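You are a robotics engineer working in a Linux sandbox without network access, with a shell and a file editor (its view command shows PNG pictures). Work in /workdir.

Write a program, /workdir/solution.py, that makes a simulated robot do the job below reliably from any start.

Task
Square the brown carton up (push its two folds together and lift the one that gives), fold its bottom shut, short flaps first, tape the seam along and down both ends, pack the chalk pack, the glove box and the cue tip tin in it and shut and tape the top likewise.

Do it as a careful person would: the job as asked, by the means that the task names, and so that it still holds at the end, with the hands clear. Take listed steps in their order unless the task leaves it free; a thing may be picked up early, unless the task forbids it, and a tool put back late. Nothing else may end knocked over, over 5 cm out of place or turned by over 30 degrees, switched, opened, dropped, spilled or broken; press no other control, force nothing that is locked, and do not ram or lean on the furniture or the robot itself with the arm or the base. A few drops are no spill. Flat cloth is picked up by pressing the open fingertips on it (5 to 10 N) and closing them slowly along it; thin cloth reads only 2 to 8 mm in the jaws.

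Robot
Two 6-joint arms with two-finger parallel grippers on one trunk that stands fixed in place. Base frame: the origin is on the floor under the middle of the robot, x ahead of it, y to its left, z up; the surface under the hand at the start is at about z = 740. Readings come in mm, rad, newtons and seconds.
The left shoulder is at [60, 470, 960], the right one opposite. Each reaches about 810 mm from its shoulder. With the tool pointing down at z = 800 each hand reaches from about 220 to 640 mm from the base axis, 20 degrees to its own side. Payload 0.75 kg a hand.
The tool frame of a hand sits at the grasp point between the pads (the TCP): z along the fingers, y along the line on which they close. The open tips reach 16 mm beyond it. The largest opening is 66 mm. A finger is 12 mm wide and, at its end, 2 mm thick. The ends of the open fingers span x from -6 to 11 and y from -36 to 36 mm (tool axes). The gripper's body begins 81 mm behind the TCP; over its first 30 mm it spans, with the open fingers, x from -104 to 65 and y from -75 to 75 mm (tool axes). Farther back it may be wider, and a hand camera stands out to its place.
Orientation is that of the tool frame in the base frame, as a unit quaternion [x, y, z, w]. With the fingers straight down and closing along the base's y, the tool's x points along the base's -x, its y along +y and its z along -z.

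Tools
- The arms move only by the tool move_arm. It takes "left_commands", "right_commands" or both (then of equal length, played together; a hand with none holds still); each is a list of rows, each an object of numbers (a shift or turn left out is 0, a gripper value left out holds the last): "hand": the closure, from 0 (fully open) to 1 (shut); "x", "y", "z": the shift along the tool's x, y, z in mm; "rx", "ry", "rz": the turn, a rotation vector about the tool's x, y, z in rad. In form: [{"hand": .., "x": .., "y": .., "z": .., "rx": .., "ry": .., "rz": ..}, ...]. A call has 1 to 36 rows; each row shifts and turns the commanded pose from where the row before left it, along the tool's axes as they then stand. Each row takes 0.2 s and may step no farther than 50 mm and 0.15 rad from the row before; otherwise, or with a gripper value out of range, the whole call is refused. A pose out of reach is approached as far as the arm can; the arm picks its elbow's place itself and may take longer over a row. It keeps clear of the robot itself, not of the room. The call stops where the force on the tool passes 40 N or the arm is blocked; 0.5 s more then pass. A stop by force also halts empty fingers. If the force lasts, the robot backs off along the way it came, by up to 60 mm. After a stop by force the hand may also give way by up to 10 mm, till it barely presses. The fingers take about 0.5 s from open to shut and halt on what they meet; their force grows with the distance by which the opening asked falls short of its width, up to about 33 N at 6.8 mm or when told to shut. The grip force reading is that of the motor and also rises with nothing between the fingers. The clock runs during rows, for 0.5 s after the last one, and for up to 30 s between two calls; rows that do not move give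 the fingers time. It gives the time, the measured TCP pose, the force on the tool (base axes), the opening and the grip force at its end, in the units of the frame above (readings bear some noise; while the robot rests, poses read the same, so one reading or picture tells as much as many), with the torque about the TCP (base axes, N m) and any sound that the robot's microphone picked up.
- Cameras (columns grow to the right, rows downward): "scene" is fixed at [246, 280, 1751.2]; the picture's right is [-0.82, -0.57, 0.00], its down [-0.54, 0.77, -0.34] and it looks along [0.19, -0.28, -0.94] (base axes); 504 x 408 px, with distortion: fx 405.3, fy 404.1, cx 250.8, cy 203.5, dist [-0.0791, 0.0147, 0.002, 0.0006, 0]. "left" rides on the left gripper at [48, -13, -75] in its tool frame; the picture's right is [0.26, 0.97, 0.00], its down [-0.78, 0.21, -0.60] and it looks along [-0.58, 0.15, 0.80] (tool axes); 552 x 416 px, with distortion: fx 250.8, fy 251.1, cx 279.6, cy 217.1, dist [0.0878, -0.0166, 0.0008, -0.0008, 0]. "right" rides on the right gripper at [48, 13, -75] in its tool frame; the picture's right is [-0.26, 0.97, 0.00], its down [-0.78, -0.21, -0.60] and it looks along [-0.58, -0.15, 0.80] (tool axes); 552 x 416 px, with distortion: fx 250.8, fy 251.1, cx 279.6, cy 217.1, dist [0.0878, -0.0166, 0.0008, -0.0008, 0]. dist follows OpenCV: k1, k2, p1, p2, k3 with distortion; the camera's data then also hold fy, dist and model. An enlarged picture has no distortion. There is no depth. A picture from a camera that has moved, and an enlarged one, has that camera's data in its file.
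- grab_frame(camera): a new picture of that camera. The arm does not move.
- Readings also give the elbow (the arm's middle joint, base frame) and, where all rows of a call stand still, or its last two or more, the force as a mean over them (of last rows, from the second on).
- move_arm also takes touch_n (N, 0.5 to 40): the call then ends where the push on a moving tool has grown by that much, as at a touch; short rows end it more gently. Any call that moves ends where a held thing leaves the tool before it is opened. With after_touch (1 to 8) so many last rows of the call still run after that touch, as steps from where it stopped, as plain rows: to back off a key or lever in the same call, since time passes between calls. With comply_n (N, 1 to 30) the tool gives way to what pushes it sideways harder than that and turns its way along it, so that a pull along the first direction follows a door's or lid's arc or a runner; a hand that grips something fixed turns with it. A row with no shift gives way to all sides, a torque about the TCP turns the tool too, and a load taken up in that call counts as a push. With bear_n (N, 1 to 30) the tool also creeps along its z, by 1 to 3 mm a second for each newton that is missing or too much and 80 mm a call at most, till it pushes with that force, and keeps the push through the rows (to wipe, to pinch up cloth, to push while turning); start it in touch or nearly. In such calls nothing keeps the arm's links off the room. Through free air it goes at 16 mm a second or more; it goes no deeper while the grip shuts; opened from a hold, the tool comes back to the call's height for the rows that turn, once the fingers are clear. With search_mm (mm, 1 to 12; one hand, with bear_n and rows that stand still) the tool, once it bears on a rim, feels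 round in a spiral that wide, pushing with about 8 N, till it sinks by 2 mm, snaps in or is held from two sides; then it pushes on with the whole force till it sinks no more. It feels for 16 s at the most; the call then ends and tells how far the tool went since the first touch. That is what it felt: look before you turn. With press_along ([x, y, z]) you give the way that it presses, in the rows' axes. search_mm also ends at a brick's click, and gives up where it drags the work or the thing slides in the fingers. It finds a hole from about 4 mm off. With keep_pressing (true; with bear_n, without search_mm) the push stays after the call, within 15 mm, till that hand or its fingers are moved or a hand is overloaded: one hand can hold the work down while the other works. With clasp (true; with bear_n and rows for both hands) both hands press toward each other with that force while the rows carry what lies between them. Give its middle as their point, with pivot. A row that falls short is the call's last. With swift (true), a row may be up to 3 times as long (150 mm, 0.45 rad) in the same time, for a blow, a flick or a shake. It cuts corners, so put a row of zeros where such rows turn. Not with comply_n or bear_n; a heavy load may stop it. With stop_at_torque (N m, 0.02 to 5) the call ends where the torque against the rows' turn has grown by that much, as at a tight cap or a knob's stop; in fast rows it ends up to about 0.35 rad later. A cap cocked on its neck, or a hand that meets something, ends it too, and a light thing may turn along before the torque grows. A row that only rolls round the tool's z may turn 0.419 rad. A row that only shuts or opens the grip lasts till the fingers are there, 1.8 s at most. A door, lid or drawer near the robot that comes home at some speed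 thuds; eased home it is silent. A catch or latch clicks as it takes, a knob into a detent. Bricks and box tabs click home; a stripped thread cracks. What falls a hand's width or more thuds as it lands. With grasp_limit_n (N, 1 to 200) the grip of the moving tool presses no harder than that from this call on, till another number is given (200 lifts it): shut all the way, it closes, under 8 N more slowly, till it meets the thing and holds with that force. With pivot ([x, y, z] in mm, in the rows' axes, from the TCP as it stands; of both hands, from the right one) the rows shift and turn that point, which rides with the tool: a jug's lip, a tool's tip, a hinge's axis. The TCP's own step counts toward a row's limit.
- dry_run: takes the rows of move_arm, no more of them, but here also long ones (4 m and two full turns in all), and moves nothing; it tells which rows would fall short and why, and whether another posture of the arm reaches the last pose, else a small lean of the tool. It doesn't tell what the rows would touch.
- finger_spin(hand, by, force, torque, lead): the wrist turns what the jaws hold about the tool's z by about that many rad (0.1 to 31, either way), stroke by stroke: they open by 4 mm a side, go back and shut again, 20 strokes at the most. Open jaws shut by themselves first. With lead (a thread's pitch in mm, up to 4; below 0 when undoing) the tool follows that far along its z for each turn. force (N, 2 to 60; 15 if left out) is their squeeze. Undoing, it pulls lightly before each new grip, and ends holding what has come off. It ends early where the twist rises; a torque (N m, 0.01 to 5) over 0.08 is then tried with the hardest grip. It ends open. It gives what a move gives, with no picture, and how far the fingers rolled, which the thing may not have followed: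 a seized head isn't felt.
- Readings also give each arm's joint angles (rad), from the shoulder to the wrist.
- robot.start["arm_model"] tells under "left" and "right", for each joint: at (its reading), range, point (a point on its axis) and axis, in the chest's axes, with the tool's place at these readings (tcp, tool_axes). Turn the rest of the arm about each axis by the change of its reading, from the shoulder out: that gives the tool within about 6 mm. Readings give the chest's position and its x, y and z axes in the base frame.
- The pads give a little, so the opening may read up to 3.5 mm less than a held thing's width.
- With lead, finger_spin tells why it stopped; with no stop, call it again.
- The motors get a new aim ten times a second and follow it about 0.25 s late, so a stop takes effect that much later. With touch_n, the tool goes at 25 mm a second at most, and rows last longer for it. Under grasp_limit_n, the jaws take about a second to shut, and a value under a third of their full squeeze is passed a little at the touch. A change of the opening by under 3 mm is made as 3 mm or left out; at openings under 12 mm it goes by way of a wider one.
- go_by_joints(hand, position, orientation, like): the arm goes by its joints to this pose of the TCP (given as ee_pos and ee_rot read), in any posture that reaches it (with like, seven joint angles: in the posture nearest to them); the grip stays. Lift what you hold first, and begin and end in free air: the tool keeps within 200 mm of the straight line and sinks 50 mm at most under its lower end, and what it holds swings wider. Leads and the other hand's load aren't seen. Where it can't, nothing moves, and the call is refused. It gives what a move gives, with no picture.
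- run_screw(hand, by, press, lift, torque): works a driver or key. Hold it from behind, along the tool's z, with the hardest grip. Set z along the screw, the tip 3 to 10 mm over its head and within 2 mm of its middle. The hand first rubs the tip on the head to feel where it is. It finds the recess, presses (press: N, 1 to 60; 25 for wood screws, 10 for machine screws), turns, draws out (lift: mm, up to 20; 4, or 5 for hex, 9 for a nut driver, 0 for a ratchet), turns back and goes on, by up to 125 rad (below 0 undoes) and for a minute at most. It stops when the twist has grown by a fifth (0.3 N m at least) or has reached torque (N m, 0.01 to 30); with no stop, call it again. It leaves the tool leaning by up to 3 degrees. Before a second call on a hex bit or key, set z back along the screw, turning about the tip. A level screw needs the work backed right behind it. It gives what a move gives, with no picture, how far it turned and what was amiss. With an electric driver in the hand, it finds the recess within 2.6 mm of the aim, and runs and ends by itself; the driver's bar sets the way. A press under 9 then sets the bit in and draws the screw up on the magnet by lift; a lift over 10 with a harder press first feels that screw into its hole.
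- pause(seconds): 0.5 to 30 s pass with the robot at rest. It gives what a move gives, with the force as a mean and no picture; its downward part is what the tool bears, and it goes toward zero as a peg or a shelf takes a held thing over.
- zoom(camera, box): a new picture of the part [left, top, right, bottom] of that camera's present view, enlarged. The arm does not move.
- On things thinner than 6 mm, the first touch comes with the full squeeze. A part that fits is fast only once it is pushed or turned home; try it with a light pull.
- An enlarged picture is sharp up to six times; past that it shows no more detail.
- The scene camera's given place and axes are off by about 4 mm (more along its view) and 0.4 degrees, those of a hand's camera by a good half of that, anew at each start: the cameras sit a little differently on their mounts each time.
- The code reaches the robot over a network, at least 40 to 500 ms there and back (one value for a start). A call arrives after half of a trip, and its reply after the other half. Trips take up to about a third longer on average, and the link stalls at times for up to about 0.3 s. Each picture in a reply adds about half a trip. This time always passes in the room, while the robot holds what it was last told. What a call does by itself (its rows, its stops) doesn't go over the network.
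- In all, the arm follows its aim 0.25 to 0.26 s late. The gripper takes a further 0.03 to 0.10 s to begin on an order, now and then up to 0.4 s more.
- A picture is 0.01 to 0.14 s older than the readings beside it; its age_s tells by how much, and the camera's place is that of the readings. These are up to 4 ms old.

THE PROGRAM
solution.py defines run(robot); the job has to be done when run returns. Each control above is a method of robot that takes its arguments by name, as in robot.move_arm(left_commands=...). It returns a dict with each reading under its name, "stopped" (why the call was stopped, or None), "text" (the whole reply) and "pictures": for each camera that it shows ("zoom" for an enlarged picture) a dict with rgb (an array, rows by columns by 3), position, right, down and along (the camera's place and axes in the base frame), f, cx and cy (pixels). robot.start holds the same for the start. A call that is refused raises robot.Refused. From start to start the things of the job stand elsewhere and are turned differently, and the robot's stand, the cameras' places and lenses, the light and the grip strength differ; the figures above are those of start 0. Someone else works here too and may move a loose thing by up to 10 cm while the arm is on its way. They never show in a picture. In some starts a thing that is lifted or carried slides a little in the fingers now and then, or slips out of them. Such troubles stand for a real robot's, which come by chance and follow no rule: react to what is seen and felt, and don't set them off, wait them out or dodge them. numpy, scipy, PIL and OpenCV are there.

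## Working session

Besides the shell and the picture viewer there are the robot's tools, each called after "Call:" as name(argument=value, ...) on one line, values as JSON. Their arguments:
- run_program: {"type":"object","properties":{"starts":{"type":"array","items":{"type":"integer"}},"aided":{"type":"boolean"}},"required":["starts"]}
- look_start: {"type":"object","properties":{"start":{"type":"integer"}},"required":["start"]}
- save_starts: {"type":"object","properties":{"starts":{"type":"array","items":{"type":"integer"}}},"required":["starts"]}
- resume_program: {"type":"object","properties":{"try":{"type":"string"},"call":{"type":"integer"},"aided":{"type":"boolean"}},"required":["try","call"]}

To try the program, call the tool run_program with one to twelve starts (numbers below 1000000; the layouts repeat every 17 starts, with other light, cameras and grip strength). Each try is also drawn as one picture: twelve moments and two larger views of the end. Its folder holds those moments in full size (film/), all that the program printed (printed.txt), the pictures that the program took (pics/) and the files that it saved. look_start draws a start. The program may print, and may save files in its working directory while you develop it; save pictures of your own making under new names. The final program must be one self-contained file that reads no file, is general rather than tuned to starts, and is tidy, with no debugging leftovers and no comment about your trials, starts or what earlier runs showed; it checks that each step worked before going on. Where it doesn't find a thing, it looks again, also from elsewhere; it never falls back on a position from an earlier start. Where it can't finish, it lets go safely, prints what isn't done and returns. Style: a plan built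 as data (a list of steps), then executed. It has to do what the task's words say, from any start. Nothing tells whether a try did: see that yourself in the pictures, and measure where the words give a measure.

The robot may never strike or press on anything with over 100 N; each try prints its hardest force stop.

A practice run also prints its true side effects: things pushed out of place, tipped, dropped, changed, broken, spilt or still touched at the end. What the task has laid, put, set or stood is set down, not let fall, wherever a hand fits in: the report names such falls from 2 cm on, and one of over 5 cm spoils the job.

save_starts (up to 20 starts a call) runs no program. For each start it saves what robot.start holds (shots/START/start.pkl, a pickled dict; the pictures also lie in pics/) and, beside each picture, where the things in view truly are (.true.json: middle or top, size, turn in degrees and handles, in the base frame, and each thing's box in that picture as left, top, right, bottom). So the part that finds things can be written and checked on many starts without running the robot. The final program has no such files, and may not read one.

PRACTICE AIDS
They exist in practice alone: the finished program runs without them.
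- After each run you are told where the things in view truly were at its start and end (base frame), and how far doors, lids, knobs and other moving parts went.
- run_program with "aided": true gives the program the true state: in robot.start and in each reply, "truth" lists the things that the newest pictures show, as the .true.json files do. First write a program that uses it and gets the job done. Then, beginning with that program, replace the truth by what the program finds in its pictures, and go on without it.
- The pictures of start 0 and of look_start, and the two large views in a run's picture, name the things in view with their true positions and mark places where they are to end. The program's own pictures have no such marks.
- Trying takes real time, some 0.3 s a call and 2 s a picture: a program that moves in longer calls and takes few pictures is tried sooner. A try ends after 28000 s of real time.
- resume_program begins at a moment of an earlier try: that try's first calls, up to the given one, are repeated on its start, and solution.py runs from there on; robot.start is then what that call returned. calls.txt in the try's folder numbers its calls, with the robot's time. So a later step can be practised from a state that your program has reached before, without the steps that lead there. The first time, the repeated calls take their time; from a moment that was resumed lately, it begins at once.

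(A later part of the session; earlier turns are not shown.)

View /tmp/m1.png

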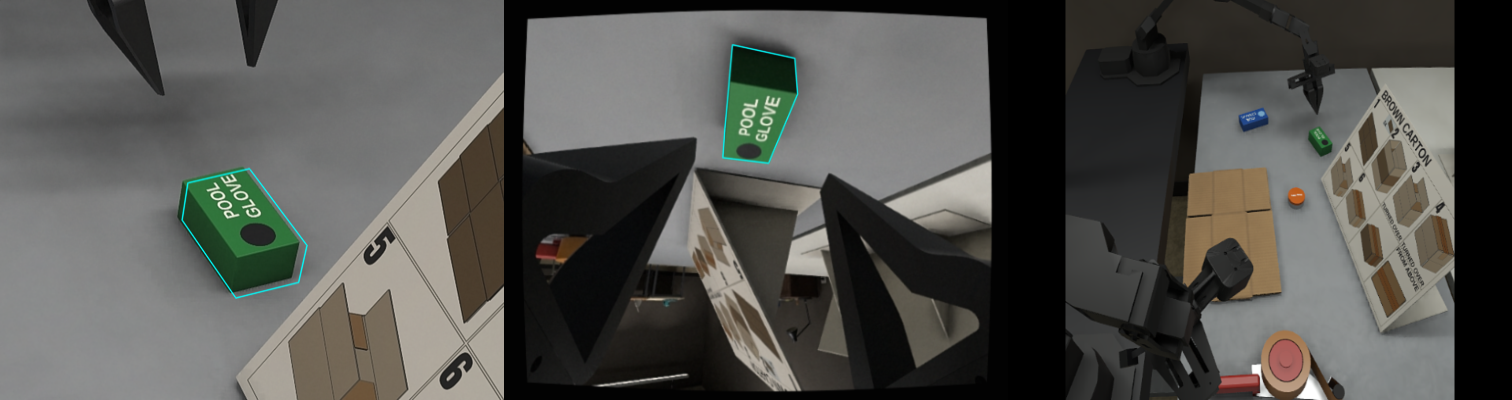

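```bash
cd /workdir; ls; ls src dev tools; wc -l src/*.py; cat src/p1_base.py
```

```text
dev
pics
runs
shots
solution.py
src
start0
tools
dev:
cal1.py
cal2.py
cal3.py
e1.py
e10.py
e11.py
e12.py
e13.py
e14.py
e15.py
e16.py
e17.py
e18.py
e19.py
e2.py
e20.py
e3.py
e4.py
e5.py
e6.py
e7.py
e8.py
e9.py
gun1.py
ident.py
ident2.py
kin.py
lib0.py
lib1.py
off.py
resume.py
see1.py
steps1.py
t1.py
t10.py
t2.py
t3.py
t4.py
t5.py
t6.py
t7.py
t8.py
t9.py
vis.py
wrap.py
x1.py
x2.py

src:
p1_base.py
p2_see.py
p3_job.py
p4_steps.py
p5_items.py
p6_carton.py
p9_plan.py

tools:
lg.sh
mk.sh
mos.py
res.py
zz.sh
  226 src/p1_base.py
  412 src/p2_see.py
  227 src/p3_job.py
   66 src/p4_steps.py
  173 src/p5_items.py
  252 src/p6_carton.py
   37 src/p9_plan.py
 1393 total
"""Square up a flat carton, fold and tape its bottom, pack three things, fold and tape its top.

Lengths are in mm, forces in N, joint angles in rad and all other angles in degrees.
"""
from collections import namedtuple
from dataclasses import dataclass, field, replace
from functools import lru_cache

import cv2
import numpy as np
from scipy.spatial.transform import Rotation

X, Y, Z = np.eye(3)
ZERO = np.zeros(3)
SIDE = {"left": 1, "right": -1}
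TABLE = 740.0


class Setback(Exception):
    """A step did not go as it should."""


# ---------------------------------------------------------------- geometry

def cos(degrees):
    return np.cos(np.radians(degrees))


def sin(degrees):
    return np.sin(np.radians(degrees))


def norm(v):
    return float(np.linalg.norm(v))


def unit(v):
    return np.asarray(v, float) / norm(v)


def cross(a, b):
    return np.array([a[1] * b[2] - a[2] * b[1], a[2] * b[0] - a[0] * b[2], a[0] * b[1] - a[1] * b[0]])


def heading(degrees):
    return np.array([cos(degrees), sin(degrees), 0.0])


def wrap(degrees, period=360):
    return (degrees + period / 2) % period - period / 2


def turn(vector):
    """The rotation by a rotation vector given in degrees."""
    return cv2.Rodrigues(np.radians(np.asarray(vector, float)))[0]


def angle_between(A, B):
    return np.degrees(np.arccos(np.clip((np.trace(A.T @ B) - 1) / 2, -1, 1)))


def frame(z, x):
    """The axes with the given z whose x is as near to the given one as can be."""
    z = unit(z)
    y = unit(cross(z, x))
    return np.column_stack([cross(y, z), y, z])


def leaning(towards, degrees):
    """The direction of fingers that point down and lean their tips that far towards a side."""
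    return towards * sin(degrees) - Z * cos(degrees)


# ---------------------------------------------------------------- kinematics

UPPER_ARM, FOREARM, HAND = np.array([59.55, 0.0, 300.0]), 300.0, 199.7
JOINT_LOW = np.radians([-175, -104, 22, -175, 6, -175])
JOINT_HIGH = np.radians([175, 70, 178, 175, 126, 175])
JOINT_STIFFNESS = np.array([80.0, 450, 350, 60, 90, 15])
JOINT_FRICTION = np.array([0.004, 0.0095, 0.009, 0.004, 0.004, 0.007])
JOINT_SAG = np.array([0, 0.002, 0.002, 0, 0, 0])


def shoulder(hand):
    return np.array([60.0, 470.0 * SIDE[hand], 960.0])


def about_y(a):
    c, s = np.cos(a), np.sin(a)
    return np.array([[c, 0, s], [0, 1, 0], [-s, 0, c]])


def about_z(a):
    c, s = np.cos(a), np.sin(a)
    return np.array([[c, -s, 0], [s, c, 0], [0, 0, 1]])


def chain(hand, q):
    """The tool's place and axes, and a point on each joint's axis with that axis."""
    waist = about_z(q[0])
    forearm = waist @ about_y(q[1] + q[2])
    rolled = forearm @ about_z(q[3])
    R = rolled @ about_y(q[4]) @ about_z(q[5])
    base = shoulder(hand)
    elbow = base + waist @ about_y(q[1]) @ UPPER_ARM
    wrist = elbow + FOREARM * forearm[:, 2]
    axes = [Z, waist[:, 1], waist[:, 1], forearm[:, 2], rolled[:, 1], R[:, 2]]
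    return wrist + HAND * R[:, 2], R, [base, base, elbow, wrist, wrist, wrist], axes


def forward(hand, q):
    return chain(hand, q)[:2]


def inverse(hand, p, R):
    """The joint angles for a tool pose; out of reach, the elbow leaves its range."""
    d = p - HAND * R[:, 2] - shoulder(hand)
    upper, crook = norm(UPPER_ARM), np.arctan2(UPPER_ARM[0], UPPER_ARM[2])
    bend = np.arccos(np.clip((d @ d - upper ** 2 - FOREARM ** 2) / (2 * upper * FOREARM), -1, 1))
    inner = np.arctan2(FOREARM * np.sin(bend), upper + FOREARM * np.cos(bend))
    arm = [np.arctan2(d[1], d[0]), np.arctan2(norm(d[:2]), d[2]) - inner - crook, bend + crook]
    M = (about_z(arm[0]) @ about_y(arm[1] + arm[2])).T @ R
    return np.array(arm + [np.arctan2(M[1, 2], M[0, 2]), np.arccos(np.clip(M[2, 2], -1, 1)), np.arctan2(M[2, 1], -M[2, 0])])


@dataclass
class Aim:
    """Where the tool's point `at` is to be, the tool's axes, its push there and its closure."""
    p: np.ndarray
    R: np.ndarray
    push: np.ndarray = field(default_factory=ZERO.copy)
    grip: float = None
    at: np.ndarray = field(default_factory=ZERO.copy)

    @property
    def tcp(self):
        return self.p - self.R @ self.at

    def but(self, shift=ZERO, **changes):
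        return replace(self, p=self.p + shift, **changes)

    def towards(self, other, t):
        p = self.tcp + self.R @ other.at
        R = self.R @ Rotation.from_rotvec(Rotation.from_matrix(self.R.T @ other.R).as_rotvec() * t).as_matrix()
        return Aim(p + (other.p - p) * t, R, self.push + (other.push - self.push) * t, other.grip, other.at)

    def rows_to(self, other, step):
        span = max(norm(other.tcp - self.tcp) / step, angle_between(self.R, other.R) / 7,
                   norm(other.push - self.push) / 3, 1)
        return int(np.ceil(span - 1e-6))


class Arm:
    """One arm: turns true tool poses and pushes into rows for its soft, slightly misread joints."""

    def __init__(self, hand, reading):
        self.hand = hand
        self.offset = np.zeros(6)
        self.lag = np.zeros(6)
        self.weight, self.weight_at = 0.0, ZERO
        self.carried = np.zeros((0, 3))
        self.read(reading)
        self.restart()

    def read(self, reading):
        h = self.hand
        self.read_pose = np.array(reading[h + "_ee_pos"], float), Rotation.from_quat(reading[h + "_ee_rot"]).as_matrix()
        self.read_q = inverse(h, *self.read_pose)
        self.opening = reading[h + "_opening"]

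    def restart(self):
        """Go on from where the arm stands, as the robot does after a stop."""
        self.command = self.read_pose
        self.q = self.read_q + self.offset
        self.aim = Aim(*self.pose())

    def trim(self, offset):
        self.q = self.q + offset - self.offset
        self.aim = Aim(*forward(self.hand, self.q))
        self.offset = offset

    def pose(self):
        return forward(self.hand, self.read_q + self.offset)

    def error(self):
        p, R = self.pose()
        return p + R @ self.aim.at - self.aim.p

    def margin(self, q):
        return np.degrees(min((q - self.offset - JOINT_LOW).min(), (JOINT_HIGH - q + self.offset).min()))

    def joints_for(self, aim):
        return inverse(self.hand, aim.tcp, aim.R)

    def ease(self, aims):
        """How far, in degrees, a path keeps from the joints' limits and from jumps of the wrist."""
        q = self.joints_for(aims[0])
        worst = self.margin(q)
        for a, b in zip(aims, aims[1:]):
            n = a.rows_to(b, 40)
            for k in range(1, n + 1):
                if worst < 0:
                    return worst
                last, q = q, self.joints_for(a.towards(b, k / n))
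                worst = min(worst, self.margin(q), 45 - np.degrees(np.abs(q - last).max()))
        return worst

    def row(self, aim):
        q = self.joints_for(aim)
        if self.margin(q) < -3 or np.abs(q - self.q).max() > 0.8:
            raise Setback(f"the {self.hand} arm cannot reach {np.round(aim.tcp)}")
        self.lag = np.clip(self.lag + (q - self.q) / 0.003, -1, 1)
        self.q, self.aim = q, aim
        p, R, points, axes = chain(self.hand, q)
        torque = np.array([axis @ (cross(aim.p - point, aim.push) + cross(p + R @ self.weight_at - point, Z * self.weight))
                           for point, axis in zip(points, axes)]) / 1000
        p, R = forward(self.hand, q - self.offset - JOINT_SAG + JOINT_FRICTION * self.lag + torque / JOINT_STIFFNESS)
        p0, R0 = self.command
        shift, spin = R0.T @ (p - p0), Rotation.from_matrix(R0.T @ R).as_rotvec()
        shift *= 49.5 / max(49.5, norm(shift))
        spin *= 0.149 / max(0.149, norm(spin))
        self.command = p0 + R0 @ shift, R0 @ Rotation.from_rotvec(spin).as_matrix()
        row = dict(zip(("x", "y", "z", "rx", "ry", "rz"), map(float, [*shift, *spin])))
        if aim.grip is not None:
            row["hand"] = float(aim.grip)
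        return row
```

```bash
cd /workdir; cat src/p2_see.py
```

```text
# ---------------------------------------------------------------- shapes

class Boxes:
    """A shape made of boxes: their centres, their axes (as rows) and their half sizes."""

    CORNERS = np.array([[i, j, k] for i in (-1, 1) for j in (-1, 1) for k in (-1, 1)], float)

    def __init__(self, centres, axes, halves):
        self.centres, self.axes, self.halves = (np.asarray(v, float) for v in (centres, axes, halves))

    @classmethod
    def of(cls, parts):
        return cls(*zip(*parts))

    def placed(self, R, origin):
        return Boxes(self.centres @ R.T + origin, self.axes @ R.T, self.halves)

    def corners(self):
        return self.centres[:, None] + (self.CORNERS * self.halves[:, None]) @ self.axes

    def distance(self, points):
        local = np.abs(np.einsum("bij,nbj->nbi", self.axes, points[:, None] - self.centres)) - self.halves
        return float((np.linalg.norm(np.maximum(local, 0), axis=2) + np.minimum(local.max(2), 0)).min())

    def hit_by(self, origin, rays):
        start = np.einsum("bij,bj->bi", self.axes, origin - self.centres)
        step = (rays @ self.axes.reshape(-1, 3).T).reshape(len(rays), len(start), 3) + 1e-12
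        a, b = (-self.halves - start) / step, (self.halves - start) / step
        return (np.maximum(a, b).min(2) > np.maximum(np.minimum(a, b).max(2), 0)).any(1)

    def marks(self, spacing):
        """Points along the edges, as the box, the axis of the edge and the place in the box."""
        found = []
        for b, half in enumerate(self.halves):
            for k in np.nonzero(half > 3.5)[0]:
                n = max(2, int(2 * half[k] / spacing))
                for t in ((np.arange(n) + 0.5) / n * 2 - 1) * (half[k] - 2):
                    for s1, s2 in ((1, 1), (1, -1), (-1, 1), (-1, -1)):
                        place = half.copy()
                        place[k], place[k - 1], place[k - 2] = t, s1 * half[k - 1], s2 * half[k - 2]
                        found.append((b, k, place))
        return [np.array(v) for v in zip(*found)]

    def points(self, box, place):
        return self.centres[box] + np.einsum("ni,nij->nj", place, self.axes[box])


def block(centre, size):
    return [(centre, np.eye(3), np.array(size) / 2)]


def drum(centre, radius, height, n=8):
    half = [radius, radius * np.tan(np.pi / 2 / n), height / 2]
    return [(centre, about_z(np.pi * k / n), half) for k in range(n)]


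LENGTH, WIDTH, BOARD, FLAP = 220.0, 150.0, 3.5, 76.0
LONG_CREASE, SHORT_CREASE = 50.75, 46.5


def tube(skew, lower=(0, 0, 0, 0), upper=(0, 0, 0, 0)):
    """The carton round its middle, its length along x; flaps count from -y, +x, +y, -x, inward positive."""
    a, b = X * LENGTH / 2, heading(180 - skew) * WIDTH / 2
    parts = []
    for i, (middle, along) in enumerate(((-b, a), (a, b), (b, -a), (-a, -b))):
        d = unit(along)
        out = cross(d, Z)
        middle = middle + out * BOARD / 2
        crease, half_flap = (SHORT_CREASE, 72.0) if i % 2 else (LONG_CREASE, 107.2)
        parts.append((middle, [d, out, Z], [norm(along) + 0.4, BOARD / 2, crease]))
        for end, angle in ((-Z, lower[i]), (Z, upper[i])):
            u = end * cos(angle) - out * sin(angle)
            parts.append((middle + end * crease + u * FLAP / 2, [d, cross(u, d), u], [half_flap, BOARD / 2, FLAP / 2]))
    return Boxes.of(parts)


LYING, INVERTED, UPRIGHT = "lying", "inverted", "upright"
MIDDLE = {INVERTED: 126.25, UPRIGHT: 52.5}


@dataclass
class Carton:
    """The carton's stance, pose, skew and upper flaps.

    Lying, the pose is that of the wall it lies on, with the open ends along the heading;
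    else it is that of its middle, with the seam along the heading.
    """
    stance: str
    pose: np.ndarray
    skew: float = 90.0
    flaps: tuple = (0, 0, 0, 0)

    @property
    def axes(self):
        return heading(self.pose[2]), heading(self.pose[2] + 90)

    @property
    def crease(self):
        return TABLE + MIDDLE[self.stance] + LONG_CREASE

    def point(self, along, across, z):
        ahead, left = self.axes
        return np.array([self.pose[0], self.pose[1], z]) + ahead * along + left * across

    def local(self, point):
        return np.array([(point - self.point(0, 0, 0)) @ axis for axis in self.axes])

    def numbers(self):
        return np.array([*self.pose, self.skew, *self.flaps], float)

    def given(self, numbers):
        return Carton(self.stance, np.array(numbers[:3]), numbers[3], tuple(numbers[4:]))

    def shape(self):
        if self.stance == LYING:
            middle = Z * BOARD + (Z * sin(self.skew) - Y * cos(self.skew)) * WIDTH / 2
            return on_table(tube(self.skew).placed(np.column_stack([Y, Z, X]), middle), self.pose)
        lower = (90 if self.stance == UPRIGHT else 0,) * 4
        return on_table(tube(self.skew, lower, self.flaps).placed(np.eye(3), Z * MIDDLE[self.stance]), self.pose)


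GUN_MIDDLE = 28.5
GUN_SHAPE = Boxes.of(block((-88.5, -17, GUN_MIDDLE), (129, 24, 30)) + drum((36, 9, GUN_MIDDLE), 53.5, 48))

# Each colour is one or more ranges: middle hue, half their width and least saturation.
CARD = ((30.5, 7.5, 0.32),)
TAPE = ((30, 6.5, 0.52),)
RED = ((2, 9, 0.3),)
ORANGE = ((17.5, 5.5, 0.38), (21, 6, 0.79))
GREEN = ((130, 30, 0.28),)
BLUE = ((218, 22, 0.28),)

Kind = namedtuple("Kind", "colour shape size period")
CHALK, GLOVE, TIN, GUN, CARTON = "chalk pack", "glove box", "cue tip tin", "tape gun", "carton"
KINDS = {
    CHALK: Kind(BLUE, Boxes.of(block((0, 0, 13), (96, 49, 26))), (96, 49, 26), 180),
    GLOVE: Kind(GREEN, Boxes.of(block((0, 0, 16), (80, 44, 32))), (80, 44, 32), 180),
    TIN: Kind(ORANGE, Boxes.of(drum((0, 0, 20), 25.3, 8, 6)), (51, 51, 24), 0),
    GUN: Kind(RED + TAPE, GUN_SHAPE, (307, 125, 58), 360),
}


def on_table(shape, pose):
    return shape.placed(turn(Z * pose[2]), [pose[0], pose[1], TABLE])


# ---------------------------------------------------------------- seeing

def ramp(v):
    return np.clip(v, 0, 1)


def tint(rgb, colour):
    """How surely, from 0 to 1, white-balanced pixels are of a colour."""
    hue, saturation, value = np.moveaxis(cv2.cvtColor(rgb, cv2.COLOR_RGB2HSV), -1, 0)
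    depth = np.max([np.minimum((half - np.abs(wrap(hue - middle))) / 2, (saturation - least) / 0.08)
                    for middle, half, least in colour], 0)
    return ramp(depth + 0.5) * ramp((value - 0.22) / 0.12)


def lit(rgb):
    """Dark pixels may be the robot, so they say nothing about what is behind."""
    return ramp((rgb.mean(-1) - 0.38) / 0.12)


def table_grey(rgb):
    rgb = rgb[::2, ::2].reshape(-1, 3) + 2.0
    grey = (np.ptp(np.log(rgb), axis=1) < 0.16) & (rgb.mean(1) > 65)
    return np.median(rgb[grey], 0) if grey.sum() > 1500 else None


Match = namedtuple("Match", "box place ray normal pixel")


class View:
    """A picture, undistorted and white-balanced, with the place of its camera."""

    def __init__(self, camera, picture, white, joints):
        self.camera, self.joints = camera, joints
        self.f, self.centre = picture["f"], np.array([picture["cx"], picture["cy"]])
        rgb = np.ascontiguousarray(picture["rgb"])
        if picture.get("dist") is not None:
            given, wanted = (np.array([[self.f, 0, self.centre[0]], [0, fy, self.centre[1]], [0, 0, 1]])
                             for fy in (picture.get("fy", self.f), self.f))
            rgb = cv2.undistort(rgb, given, np.array(picture["dist"], float), None, wanted)
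        self.rgb = (cv2.GaussianBlur(rgb.astype(np.float32), (0, 0), 0.5) + 2) / np.float32(white)
        self.size = np.array(rgb.shape[1::-1])
        u, _, v = np.linalg.svd(np.column_stack([picture["right"], picture["down"], picture["along"]]))
        self.given = self.C, self.R = np.array(picture["position"], float), u @ v
        self.votes = {}

    def corrected(self, trim):
        """The camera's true place, from six numbers for its mount and six for its arm's joints."""
        C, R = self.given
        if self.joints is None:
            return C + trim[:3], turn(trim[3:6]) @ R
        p0, R0 = forward(self.camera, self.joints)
        p1, R1 = forward(self.camera, self.joints + np.radians(trim[6:]))
        return p1 + R1 @ (R0.T @ (C - p0) + trim[:3]), R1 @ turn(trim[3:6]) @ R0.T @ R

    def pixels(self, rays):
        return np.clip(self.centre + self.f * rays[..., :2] / np.maximum(rays[..., 2:], 1e-3), -8000, 8000)

    def project(self, points):
        return self.pixels((points - self.C) @ self.R)

    def sample(self, pixels):
        return cv2.remap(self.rgb, pixels.astype(np.float32), None, cv2.INTER_LINEAR, borderValue=(0.01,) * 3)

    def vote(self, colour):
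        """Per pixel: for the colour (1), against it (-1) or silent (0)."""
        if colour not in self.votes:
            own = cv2.morphologyEx(tint(self.rgb, colour), cv2.MORPH_CLOSE, np.ones((3, 3)))
            self.votes[colour] = own - (1 - own) * lit(self.rgb)
        return self.votes[colour]

    def cover(self, corners, colour):
        """The votes within a shape's outline and the outline's area, both in square mm."""
        rays = (corners - self.C) @ self.R
        pixels = self.pixels(rays)
        low = np.clip(pixels.min((0, 1)), 0, self.size).astype(int)
        high = np.clip(pixels.max((0, 1)) + 2, 0, self.size).astype(int)
        if (high <= low).any():
            return np.zeros(2)
        mask = np.zeros((high - low)[::-1], np.uint8)
        for box in np.round((pixels - low) * 8).astype(np.int32):
            cv2.fillConvexPoly(mask, cv2.convexHull(box), 1, shift=3)
        area = cv2.countNonZero(mask) * (max(rays[..., 2].mean(), 50) / self.f) ** 2
        return area * np.array([cv2.mean(self.vote(colour)[low[1]:high[1], low[0]:high[0]], mask)[0], 1])

    def blobs(self, colour, height, least):
        """Where patches of a colour would lie if they were at that height."""
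        _, _, stats, middles = cv2.connectedComponentsWithStats((self.vote(colour) > 0.5).astype(np.uint8))
        for area, middle in zip(stats[1:, 4], middles[1:]):
            ray = self.R @ np.append((middle - self.centre) / self.f, 1)
            depth = (height - self.C[2]) / min(ray[2], -1e-3)
            if area > 12 and area * (depth / self.f) ** 2 > least:
                yield self.C + ray * depth

    def match(self, shape, marks, colour, reach, camera):
        """Finds the picture's colour edges within so many pixels of the shape's outline."""
        (box, axis, place), (C, R) = marks, camera
        ray = shape.points(box, place) - C
        ray /= np.linalg.norm(ray, axis=1)[:, None]
        normal = np.cross(ray, shape.axes[box, axis])
        slant, pixels = np.linalg.norm(normal, axis=1), self.pixels(ray @ R)
        k = np.nonzero((slant > 0.3) & (pixels > 4).all(1) & (pixels < self.size - 5).all(1))[0]
        ray, normal = ray[k], normal[k] / slant[k, None]
        ahead, behind = (shape.hit_by(C, ray + s / self.f * normal) for s in (0.15, -0.15))
        normal[ahead] *= -1
        k, ray, normal = (v[ahead != behind] for v in (k, ray, normal))
        bold = shape.hit_by(C, ray - 4 / self.f * normal) & ~shape.hit_by(C, ray + 5 / self.f * normal)
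        k, ray, normal = k[bold], ray[bold] @ R, normal[bold] @ R
        pixel = ray[:, 2] ** 1.5 / self.f
        if not len(k):
            return Match(box[k], place[k], ray, normal, pixel)
        t = np.arange(-reach - 4, reach + 4.1, 0.5)
        rgb = self.sample(self.pixels(ray[:, None] + normal[:, None] * (t * pixel[:, None])[..., None]))
        own = tint(rgb, colour)
        inside, outside = (np.cumsum(np.pad(v, ((0, 0), (1, 0))), 1) for v in (own, (1 - own) * lit(rgb)))
        j = np.arange(8, len(t) - 8)
        clear = (inside[:, j - 1] - inside[:, j - 8]) * (outside[:, j + 9] - outside[:, j + 2]) / 49
        best = (clear * (1 - 0.25 * (t[j] / reach) ** 2)).argmax(1)
        rows = np.arange(len(k))
        across = (rgb - rgb.mean(2, keepdims=True))[rows[:, None], j[best][:, None] + np.arange(-7, 8)]
        fall = np.einsum("nij,nj->ni", across[:, :-1] - across[:, 1:], across[:, :4].mean(1) - across[:, -4:].mean(1))
        fall = np.maximum(fall, 0) ** 2 + 1e-12
        shift = t[j[best]] + fall @ np.arange(-3.25, 3.5, 0.5) / fall.sum(1)
        ray = ray + normal * (shift * pixel)[:, None]
        good = clear[rows, best] > 0.55
        return Match(box[k][good], place[k][good], ray[good], normal[good], pixel[good])


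def misfit(camera, shape, match):
    """How many pixels the shape's outline lies outside the matched edges."""
    ray = (shape.points(match.box, match.place) - camera[0]) @ camera[1]
    return ((ray / np.linalg.norm(ray, axis=1)[:, None] - match.ray) * match.normal).sum(1) / match.pixel


def least_squares(residuals, x, prior, spread, scale, rounds):
    """Robust Gauss-Newton with a Gaussian prior; gives the estimate and its standard deviations."""
    stiffness = np.diag((2 * scale / np.asarray(spread, float)) ** 2)
    for _ in range(rounds):
        r = residuals(x)
        J = np.column_stack([(residuals(x + 1e-3 * e) - r) / 1e-3 for e in np.eye(len(x))])
        w = 1 / (1 + (r / scale) ** 2)
        H = J.T @ (J * w[:, None]) + stiffness
        x = x - np.linalg.solve(H, J.T @ (w * r) + stiffness @ (x - prior))
    return x, 2 * scale * np.sqrt(np.diag(np.linalg.inv(H)))


def cover(views, shape, colour):
    corners = shape.corners()
    return sum(view.cover(corners, colour) for view in views)


def climb(views, build, colour, x, steps, halvings):
    """Pattern search for the parameters whose outlines hold most of the colour and least else."""
    x, steps = np.array(x, float), np.array(steps, float)
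    best = cover(views, build(x), colour)[0]
    for _ in range(halvings):
        for _ in range(12):
            before = best
            for move in np.diag(steps)[steps > 0]:
                for trial in (x + move, x - move):
                    score = cover(views, build(trial), colour)[0]
                    if score > best + 1:
                        x, best = trial, score
                        break
            if best == before:
                break
        steps /= 2
    return x, best


Fit = namedtuple("Fit", "x doubt edges share matches")


def refine(views, build, colour, x, spread, reaches=(8, 4, 3), spacing=9):
    """Fits the parameters to the colour edges; counts the edges that agree and their share of those found.

    Each camera may turn a little as well, since none is placed exactly.
    """
    n, build = len(x), lru_cache(2)(build)
    prior = x = np.concatenate([x, np.zeros(2 * len(views))])
    spread = np.concatenate([spread, np.full(2 * len(views), 0.25)])
    marks = build(tuple(x[:n])).marks(spacing)

    def cameras(trial):
        return [(view.C, view.R @ turn([*nudge, 0])) for view, nudge in zip(views, trial[n:].reshape(-1, 2))]

    def residuals(trial):
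        shape = build(tuple(trial[:n]))
        return np.concatenate([misfit(camera, shape, match) for camera, match in zip(cameras(trial), matches)])

    for reach in reaches:
        matches = [view.match(build(tuple(x[:n])), marks, colour, reach, camera) for view, camera in zip(views, cameras(x))]
        x, doubt = least_squares(residuals, x, prior, spread, reach / 5, 3)
    agree = np.abs(residuals(x)) < 1.5
    return Fit(x[:n], doubt[:n], int(agree.sum()), agree.sum() / max(1, len(agree)), matches)


def find_thing(views, name, guess=None):
    """The pose (x, y, yaw) of a loose thing on the table, or None."""
    kind = KINDS[name]

    def build(x):
        return on_table(kind.shape, x)

    seeds = []
    for view in views:
        for p in view.blobs(kind.colour, TABLE + 0.8 * kind.size[2], 0.15 * kind.size[1] ** 2):
            if 200 < p[0] < 800 and abs(p[1]) < 750 and all(norm(p - s) > 30 for s in seeds):
                seeds.append(p)
    starts = [(p[0], p[1], yaw) for p in seeds for yaw in range(0, max(kind.period, 1), 60)]
    starts += [] if guess is None else [guess]
    if not starts:
        return None
    steps = np.array([kind.size[1] / 4, kind.size[1] / 4, 16 * bool(kind.period)])
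    x, _ = max((climb(views, build, kind.colour, s, steps, 2) for s in starts), key=lambda r: r[1])
    x, _ = climb(views, build, kind.colour, x, steps / 4, 3)
    fit = refine(views, build, kind.colour, x, (10, 10, 10 if kind.period else 0.01), spacing=4)
    seen = max(view.cover(build(fit.x).corners(), kind.colour)[0] for view in views)
    if fit.edges < 15 or fit.share < 0.6 or fit.doubt.max() > 4 or seen < 0.3 * kind.size[1] ** 2:
        return None
    return np.array([fit.x[0], fit.x[1], wrap(fit.x[2], kind.period or 360)])


def find_carton(views, expected):
    """The carton near where and how it is expected, or None."""
    def build(x):
        return expected.given(x).shape()

    standing = expected.stance != LYING
    skew = 0 if standing or expected.skew < 10 else 8
    x, _ = climb(views, build, CARD, expected.numbers(), (20, 20, 8, skew, 0, 0, 0, 0), 3)
    for i in range(4, 8) if standing else ():
        trials = [np.where(np.arange(8) == i, angle, x) for angle in range(-48, 91, 6)] + [x]
        x = max(trials, key=lambda t: cover(views, build(t), CARD)[0] - 6 * abs(t[i] - x[i]))
    x, _ = climb(views, build, CARD, x, (3, 3, 1.5, skew / 4) + (4 * standing,) * 4, 2)
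    fit = refine(views, build, CARD, x, (10, 10, 5, 3 if standing else 0.05 + skew) + (8,) * 4)
    if fit.edges < 50 or fit.share < 0.7 or fit.doubt[:3].max() > 4.5:
        return None
    return expected.given(fit.x)


def edges_of(view, shape):
    """Matches a shape in a view whose camera is only roughly placed; None if it does not fit well."""
    def build(x):
        return shape.placed(np.eye(3), np.array(x[:3]) - view.C).placed(turn(x[3:]), view.C)

    fit = refine([view], build, CARD, np.zeros(6), (20, 20, 20, 6, 6, 6), (30, 16, 8, 4, 3))
    return fit.matches[0] if fit.edges >= 50 and fit.share > 0.85 else None


def fit_trims(views, matches, carton):
    """Finds the cameras' mounts, the joints' offsets and the flat carton's pose that explain all edges."""
    arm = [2, 2, 3, 0.25, 0.25, 0.25, 3, 3, 3, 3, 3, 3]
    spread = [50, 50, 10] + [5, 5, 7, 0.5, 0.5, 0.5] + arm + arm
    parts = {"scene": slice(3, 9), "left": slice(9, 21), "right": slice(21, 33)}
    x = prior = np.concatenate([carton.pose, np.zeros(30)])
    flat = replace(carton, pose=ZERO).shape().placed(np.eye(3), -Z * TABLE)

    def residuals(trial):
        shape = on_table(flat, trial)
        return np.concatenate([misfit(v.corrected(trial[parts[v.camera]]), shape, m) for v, m in zip(views, matches)])

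    for scale, rounds in ((4, 3), (2, 1), (0.6, 3)):
        x, _ = least_squares(residuals, x, prior, spread, scale, rounds)
    return x[:3], {camera: x[part] for camera, part in parts.items()}, np.median(np.abs(residuals(x)))
```

```bash
cd /workdir; cat src/p3_job.py src/p4_steps.py
```

```text
# ---------------------------------------------------------------- moving and looking

def mirrored(*points):
    return [(x, s * y, z) for x, y, z in points for s in (1, -1)]


HAND_POINTS = np.array(mirrored((-6, 35, 16), (11, 35, 16), (0, 41, -3), (0, 49, -25), (0, 62, -65), (22, 75, -85),
                                (-22, 75, -85), (-60, 30, -85), (-104, 30, -85), (-104, 30, -130), (65, 30, -72),
                                (0, 35, -200)), float)
LOOKOUTS = {"left": ((290, 250, 1130), (400, 200, 1170), (250, 130, 1160)),
            "right": ((290, -330, 1150), (420, -320, 1170), (240, -220, 1170))}
WORK_SPOT = np.array([410.0, -50, 820])


def camera_mount(hand):
    """The place and the axes (right, down, along) of a hand's camera in its tool frame."""
    s = SIDE[hand]
    return np.array([48.0, -13 * s, -75]), frame([-0.577, 0.153 * s, 0.802], [0.256 * s, 0.967, 0])


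def gaze(hand, eye, target, right=None):
    """The aim that puts a hand's camera at `eye` with the target in the part of the picture clear of the fingers."""
    place, axes = camera_mount(hand)
    line = np.asarray(target, float) - eye
    right = cross(Z, np.asarray(target) - shoulder(hand)) if right is None else right
    R = frame(line, right) @ turn(-X * 17) @ axes.T
    return Aim(eye - R @ place, R)


def room_left(points, floor, back=630):
    """How far points keep from the floor height, the leaflet at the back and the robot's platform."""
    x, _, z = points.T
    return min((z - floor).min(), (back + 0.3 * (z - TABLE) - x).min(), np.maximum(x - 195, z - 855).min())


class Job:
    """The robot, its arms and what is known of the things on the table."""

    def __init__(self, robot):
        self.robot = robot
        self.arms = {hand: Arm(hand, robot.start) for hand in SIDE}
        self.trims = {"scene": np.zeros(6), "left": np.zeros(12), "right": np.zeros(12)}
        self.greys = {camera: [] for camera in self.trims}
        self.scene = None
        self.carton = Carton(LYING, np.array([400.0, -60, 0]), 2.0)
        self.things = {}
        self.packed = []
        self.gun_home = None
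        self.held = {}
        self.sounds = ""

    def take(self, reply):
        if "left_ee_pos" in reply:
            for arm in self.arms.values():
                arm.read(reply)
        self.sounds += " ".join(str(value) for key, value in reply.items() if "sound" in key)
        return reply

    def wait(self, seconds):
        self.take(self.robot.pause(seconds=seconds))

    def play(self, paths, **options):
        """Runs one aim a row for each hand given; a stop on the way is a setback."""
        n = max(map(len, paths.values()))
        for first in range(0, n, 36):
            try:
                rows = {hand + "_commands": [self.arms[hand].row(path[min(i, len(path) - 1)])
                                             for i in range(first, min(n, first + 36))] for hand, path in paths.items()}
                stopped = self.take(self.robot.move_arm(**rows, **options))["stopped"]
            except (Setback, self.robot.Refused) as trouble:
                stopped = str(trouble)
            if stopped:
                for hand in paths:
                    self.arms[hand].restart()
                raise Setback(f"a move was stopped: {stopped}")

    def move(self, step=35, hold=0, **aims):
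        """Straight moves through the aims of one hand or of both in step; `step` is in mm a row, per leg."""
        aims = {hand: v if isinstance(v, list) else [v] for hand, v in aims.items()}
        steps = step if isinstance(step, tuple) else (step,)
        paths, here = {hand: [] for hand in aims}, {hand: self.arms[hand].aim for hand in aims}
        for leg in range(max(map(len, aims.values()))):
            there = {hand: v[min(leg, len(v) - 1)] for hand, v in aims.items()}
            n = max(here[hand].rows_to(there[hand], steps[min(leg, len(steps) - 1)]) for hand in aims)
            for hand in aims:
                paths[hand] += [here[hand].towards(there[hand], k / n) for k in range(1, n + 1)]
            here = there
        self.play({hand: path + path[-1:] * hold for hand, path in paths.items()})

    def grip(self, hand, closure, rows=4, **options):
        self.play({hand: [self.arms[hand].aim.but(grip=closure)] * rows}, **options)

    def hand_points(self, hand, q):
        p, R = forward(hand, q)
        return p + np.vstack([HAND_POINTS, self.arms[hand].carried]) @ R.T

    def route(self, hand, goal, others):
        """A path by the joints to the goal, raised as far as it takes to keep clear of everything."""
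        arm, carton = self.arms[hand], self.carton.shape()
        start, end = arm.q, arm.joints_for(goal)
        if arm.margin(end) < -3:
            raise Setback(f"the {hand} arm cannot reach {np.round(goal.tcp)}")

        def clearance(q):
            points = self.hand_points(hand, q)
            apart = np.linalg.norm(points[:, None] - others, axis=2).min(initial=999) - 60
            return min(room_left(points, TABLE + 50), carton.distance(points) - 10, apart)

        def raised(q, lift):
            return q - lift * np.array([0, 1, -0.4, 0, 0, 0])

        def fill(stops):
            path = []
            for a, b in zip(stops, stops[1:]):
                poses = [Aim(*forward(hand, a + (b - a) * t)) for t in np.linspace(0, 1, 9)]
                span = max(max(norm(v.p - u.p) / 36, angle_between(u.R, v.R) / 7) for u, v in zip(poses, poses[1:]))
                n = int(np.ceil(max(8 * span, np.abs(b - a).max() / 0.2, 1)))
                path += [a + (b - a) * k / n for k in range(1, n + 1)]
            return path

        enough, best = min(20, clearance(start) - 2, clearance(end) - 2), (-np.inf, [])
        for up, over in ((0, 0), (0, 0.2), (0.2, 0), (0.2, 0.2), (0, 0.45), (0.45, 0), (0.45, 0.45), (0.75, 0.75)):
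            path = fill([start] + [raised(start, up)] * bool(up) + [raised(end, over)] * bool(over) + [end])
            best = max(best, (min(map(clearance, path)), path), key=lambda option: option[0])
            if best[0] >= enough:
                break
        return [Aim(*forward(hand, q), grip=goal.grip) for q in best[1][:-1]] + [goal]

    def travel(self, **goals):
        """Free moves of one hand or both to their goals."""
        still = [self.hand_points(hand, arm.q) for hand, arm in self.arms.items() if hand not in goals]
        others = np.vstack(still + [np.zeros((0, 3))])
        self.play({hand: self.route(hand, goal, others) for hand, goal in goals.items()})

    def look_out(self, target=WORK_SPOT, hands=tuple(SIDE), choice=0):
        goals = {hand: gaze(hand, np.array(LOOKOUTS[hand][choice], float), target) for hand in hands}
        goals = {hand: goal for hand, goal in goals.items()
                 if np.abs(self.arms[hand].joints_for(goal) - self.arms[hand].q).max() > 0.05}
        if goals:
            self.travel(**goals)

    def view(self, camera, box=None):
        """A new view from a camera, whole or enlarged."""
        if box is None:
            picture = self.take(self.robot.grab_frame(camera=camera))["pictures"][camera]
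            grey = table_grey(picture["rgb"])
            self.greys[camera] += [] if grey is None else [grey]
        else:
            picture = self.take(self.robot.zoom(camera=camera, box=box))["pictures"]["zoom"]
        white = np.median(self.greys[camera] or [np.full(3, 135.0)], 0)
        view = View(camera, picture, white, self.arms[camera].read_q if camera in SIDE else None)
        view.C, view.R = view.corrected(self.trims[camera])
        if camera == "scene" and box is None:
            self.scene = view
        return view

    def views(self, target, radius, hands=tuple(SIDE)):
        """Views from the hands as they stand, and from the scene camera enlarged round the target."""
        middle = self.scene.project(target)
        half = radius * self.scene.f / norm(target - self.scene.C) * self.scene.size / self.scene.size[1]
        low, high = np.maximum(middle - half, 0), np.minimum(middle + half, self.scene.size)
        scene = [self.view("scene", [int(v) for v in (*low, *high)])] if (high - low > 20).all() else []
        return scene + [self.view(hand) for hand in hands]

    def carton_middle(self):
        c = self.carton
        if c.stance == LYING:
            return c.point(0, -75 * cos(c.skew), TABLE + 75 * sin(c.skew))
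        return c.point(0, 0, c.crease - 40)

    def glance_at_carton(self, hands=tuple(SIDE)):
        """The carton as it shows from where the hands are, or None."""
        return find_carton(self.views(self.carton_middle(), 250, hands), self.carton)

    def locate_carton(self, hands=tuple(SIDE)):
        for choice in range(3):
            self.look_out(self.carton_middle(), hands, choice)
            found = self.glance_at_carton(hands)
            if found:
                self.carton = found
                return found
        raise Setback("the carton is not to be seen as it should be")

    def approach_carton(self, hovers):
        """Brings the hands to their hovers by the carton, and follows it if it has been moved meanwhile."""
        for _ in range(4):
            goals = hovers(self.carton)
            self.travel(**goals)
            found = self.glance_at_carton()
            if found and norm(found.pose - self.carton.pose) < 4:
                return self.carton
            before = self.carton
            if norm(self.locate_carton().pose - before.pose) < 4:
                self.travel(**hovers(self.carton))
                return self.carton
        raise Setback("the carton does not stay put")

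    def locate(self, names, hand):
        """Finds loose things, looking with one hand from place after place until all are seen."""
        middle = np.array([470.0, 200 if hand == "left" else -460, TABLE])
        missing = list(names)
        for dx, dy, height in ((-120, 0, 380), (-20, 110, 330), (-170, -90, 330), (-80, -70, 300), (-160, 150, 300)):
            eye = middle + [dx, dy * SIDE[hand], height]
            self.travel(**{hand: gaze(hand, eye, middle + [0, dy * SIDE[hand] / 2, 0]).but(grip=0)})
            views = self.views(middle, 270, [hand])
            for name in list(missing):
                found = find_thing(views, name, self.things.get(name))
                if found is not None:
                    self.things[name] = found
                    missing.remove(name)
            if not missing:
                return
        raise Setback("not to be seen: " + ", ".join(missing))

    def withdraw(self):
        """Takes all pushes off and backs the hands out along their fingers and upwards."""
        for hand, arm in self.arms.items():
            aim = Aim(*arm.pose())
            if aim.p[2] > TABLE + 300:
                continue
            for back, up in ((50, 70), (0, 90), (80, 20), (30, 20)):
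                path = [aim, aim.but(Z * up / 4 - aim.R[:, 2] * back / 2), aim.but(Z * up - aim.R[:, 2] * back)]
                if arm.ease(path) > 0:
                    self.move(12, **{hand: path})
                    break


# ---------------------------------------------------------------- calibration

def survey_postures(job, hand, count, random):
    """Varied, safe postures from which a hand's camera sees the flat carton, in a short order."""
    arm, target, found = job.arms[hand], job.carton_middle(), []
    for _ in range(20000):
        rise = random.uniform(38, 90)
        line = heading(random.uniform(0, 360)) * cos(rise) + Z * sin(rise)
        aim = gaze(hand, target + line * random.uniform(260, 400), target, random.normal(size=3))
        q = arm.joints_for(aim)
        points = job.hand_points(hand, q)
        if arm.margin(q) > 9 and abs(q[3]) < 2.3 and room_left(points, TABLE + 60) > 30 \
                and (points[:, 1] * SIDE[hand]).min() > -160:
            found.append((q, aim))
            if len(found) == count:
                break
    q = arm.q
    while found:
        found.sort(key=lambda option: np.abs((option[0] - q) * [2, 2, 2, 1, 1, 0.6]).max())
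        q, aim = found.pop(0)
        yield aim


def calibrate(job):
    """Looks at the flat carton from many sides to learn how far joints and cameras are misread."""
    random = np.random.default_rng(len(job.greys["left"]))
    aside = {hand: gaze(hand, np.array([260.0, 520 * s, 1120]), [400, 380 * s, TABLE]).but(grip=0) for hand, s in SIDE.items()}
    job.travel(**aside)
    job.view("scene")

    def overview():
        views = [job.view("scene")] + job.views(job.carton_middle(), 300, ())
        found = find_carton(views, job.carton)
        if not found:
            job.look_out()
            found = job.glance_at_carton()
            job.travel(**aside)
        if not found:
            raise Setback("the flat carton is not to be seen")
        return views[-1], found

    scene, job.carton = overview()
    shape = job.carton.shape()
    seen = [(scene, refine([scene], lambda x: job.carton.given(x).shape(), CARD, job.carton.numbers(),
                           (10, 10, 5) + (0.01,) * 5).matches[0])]
    for hand in SIDE:
        own = []
        for aim in survey_postures(job, hand, 18, random):
            job.travel(**{hand: aim})
            view = job.view(hand)
            match = edges_of(view, shape)
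            own += [(view, match)] if match else []
        job.travel(**{hand: aside[hand]})
        if len(own) < 9:
            raise Setback(f"the {hand} camera saw too little of the carton")
        seen += own
    if norm(overview()[1].pose - job.carton.pose) > 3:
        raise Setback("the carton was moved during the survey")
    pose, trims, residual = fit_trims(*zip(*seen), job.carton)
    if residual > 0.45:
        raise Setback("the views of the carton disagree")
    job.carton.pose, job.trims = pose, trims
    for hand, arm in job.arms.items():
        arm.trim(np.radians(trims[hand][6:]))
```

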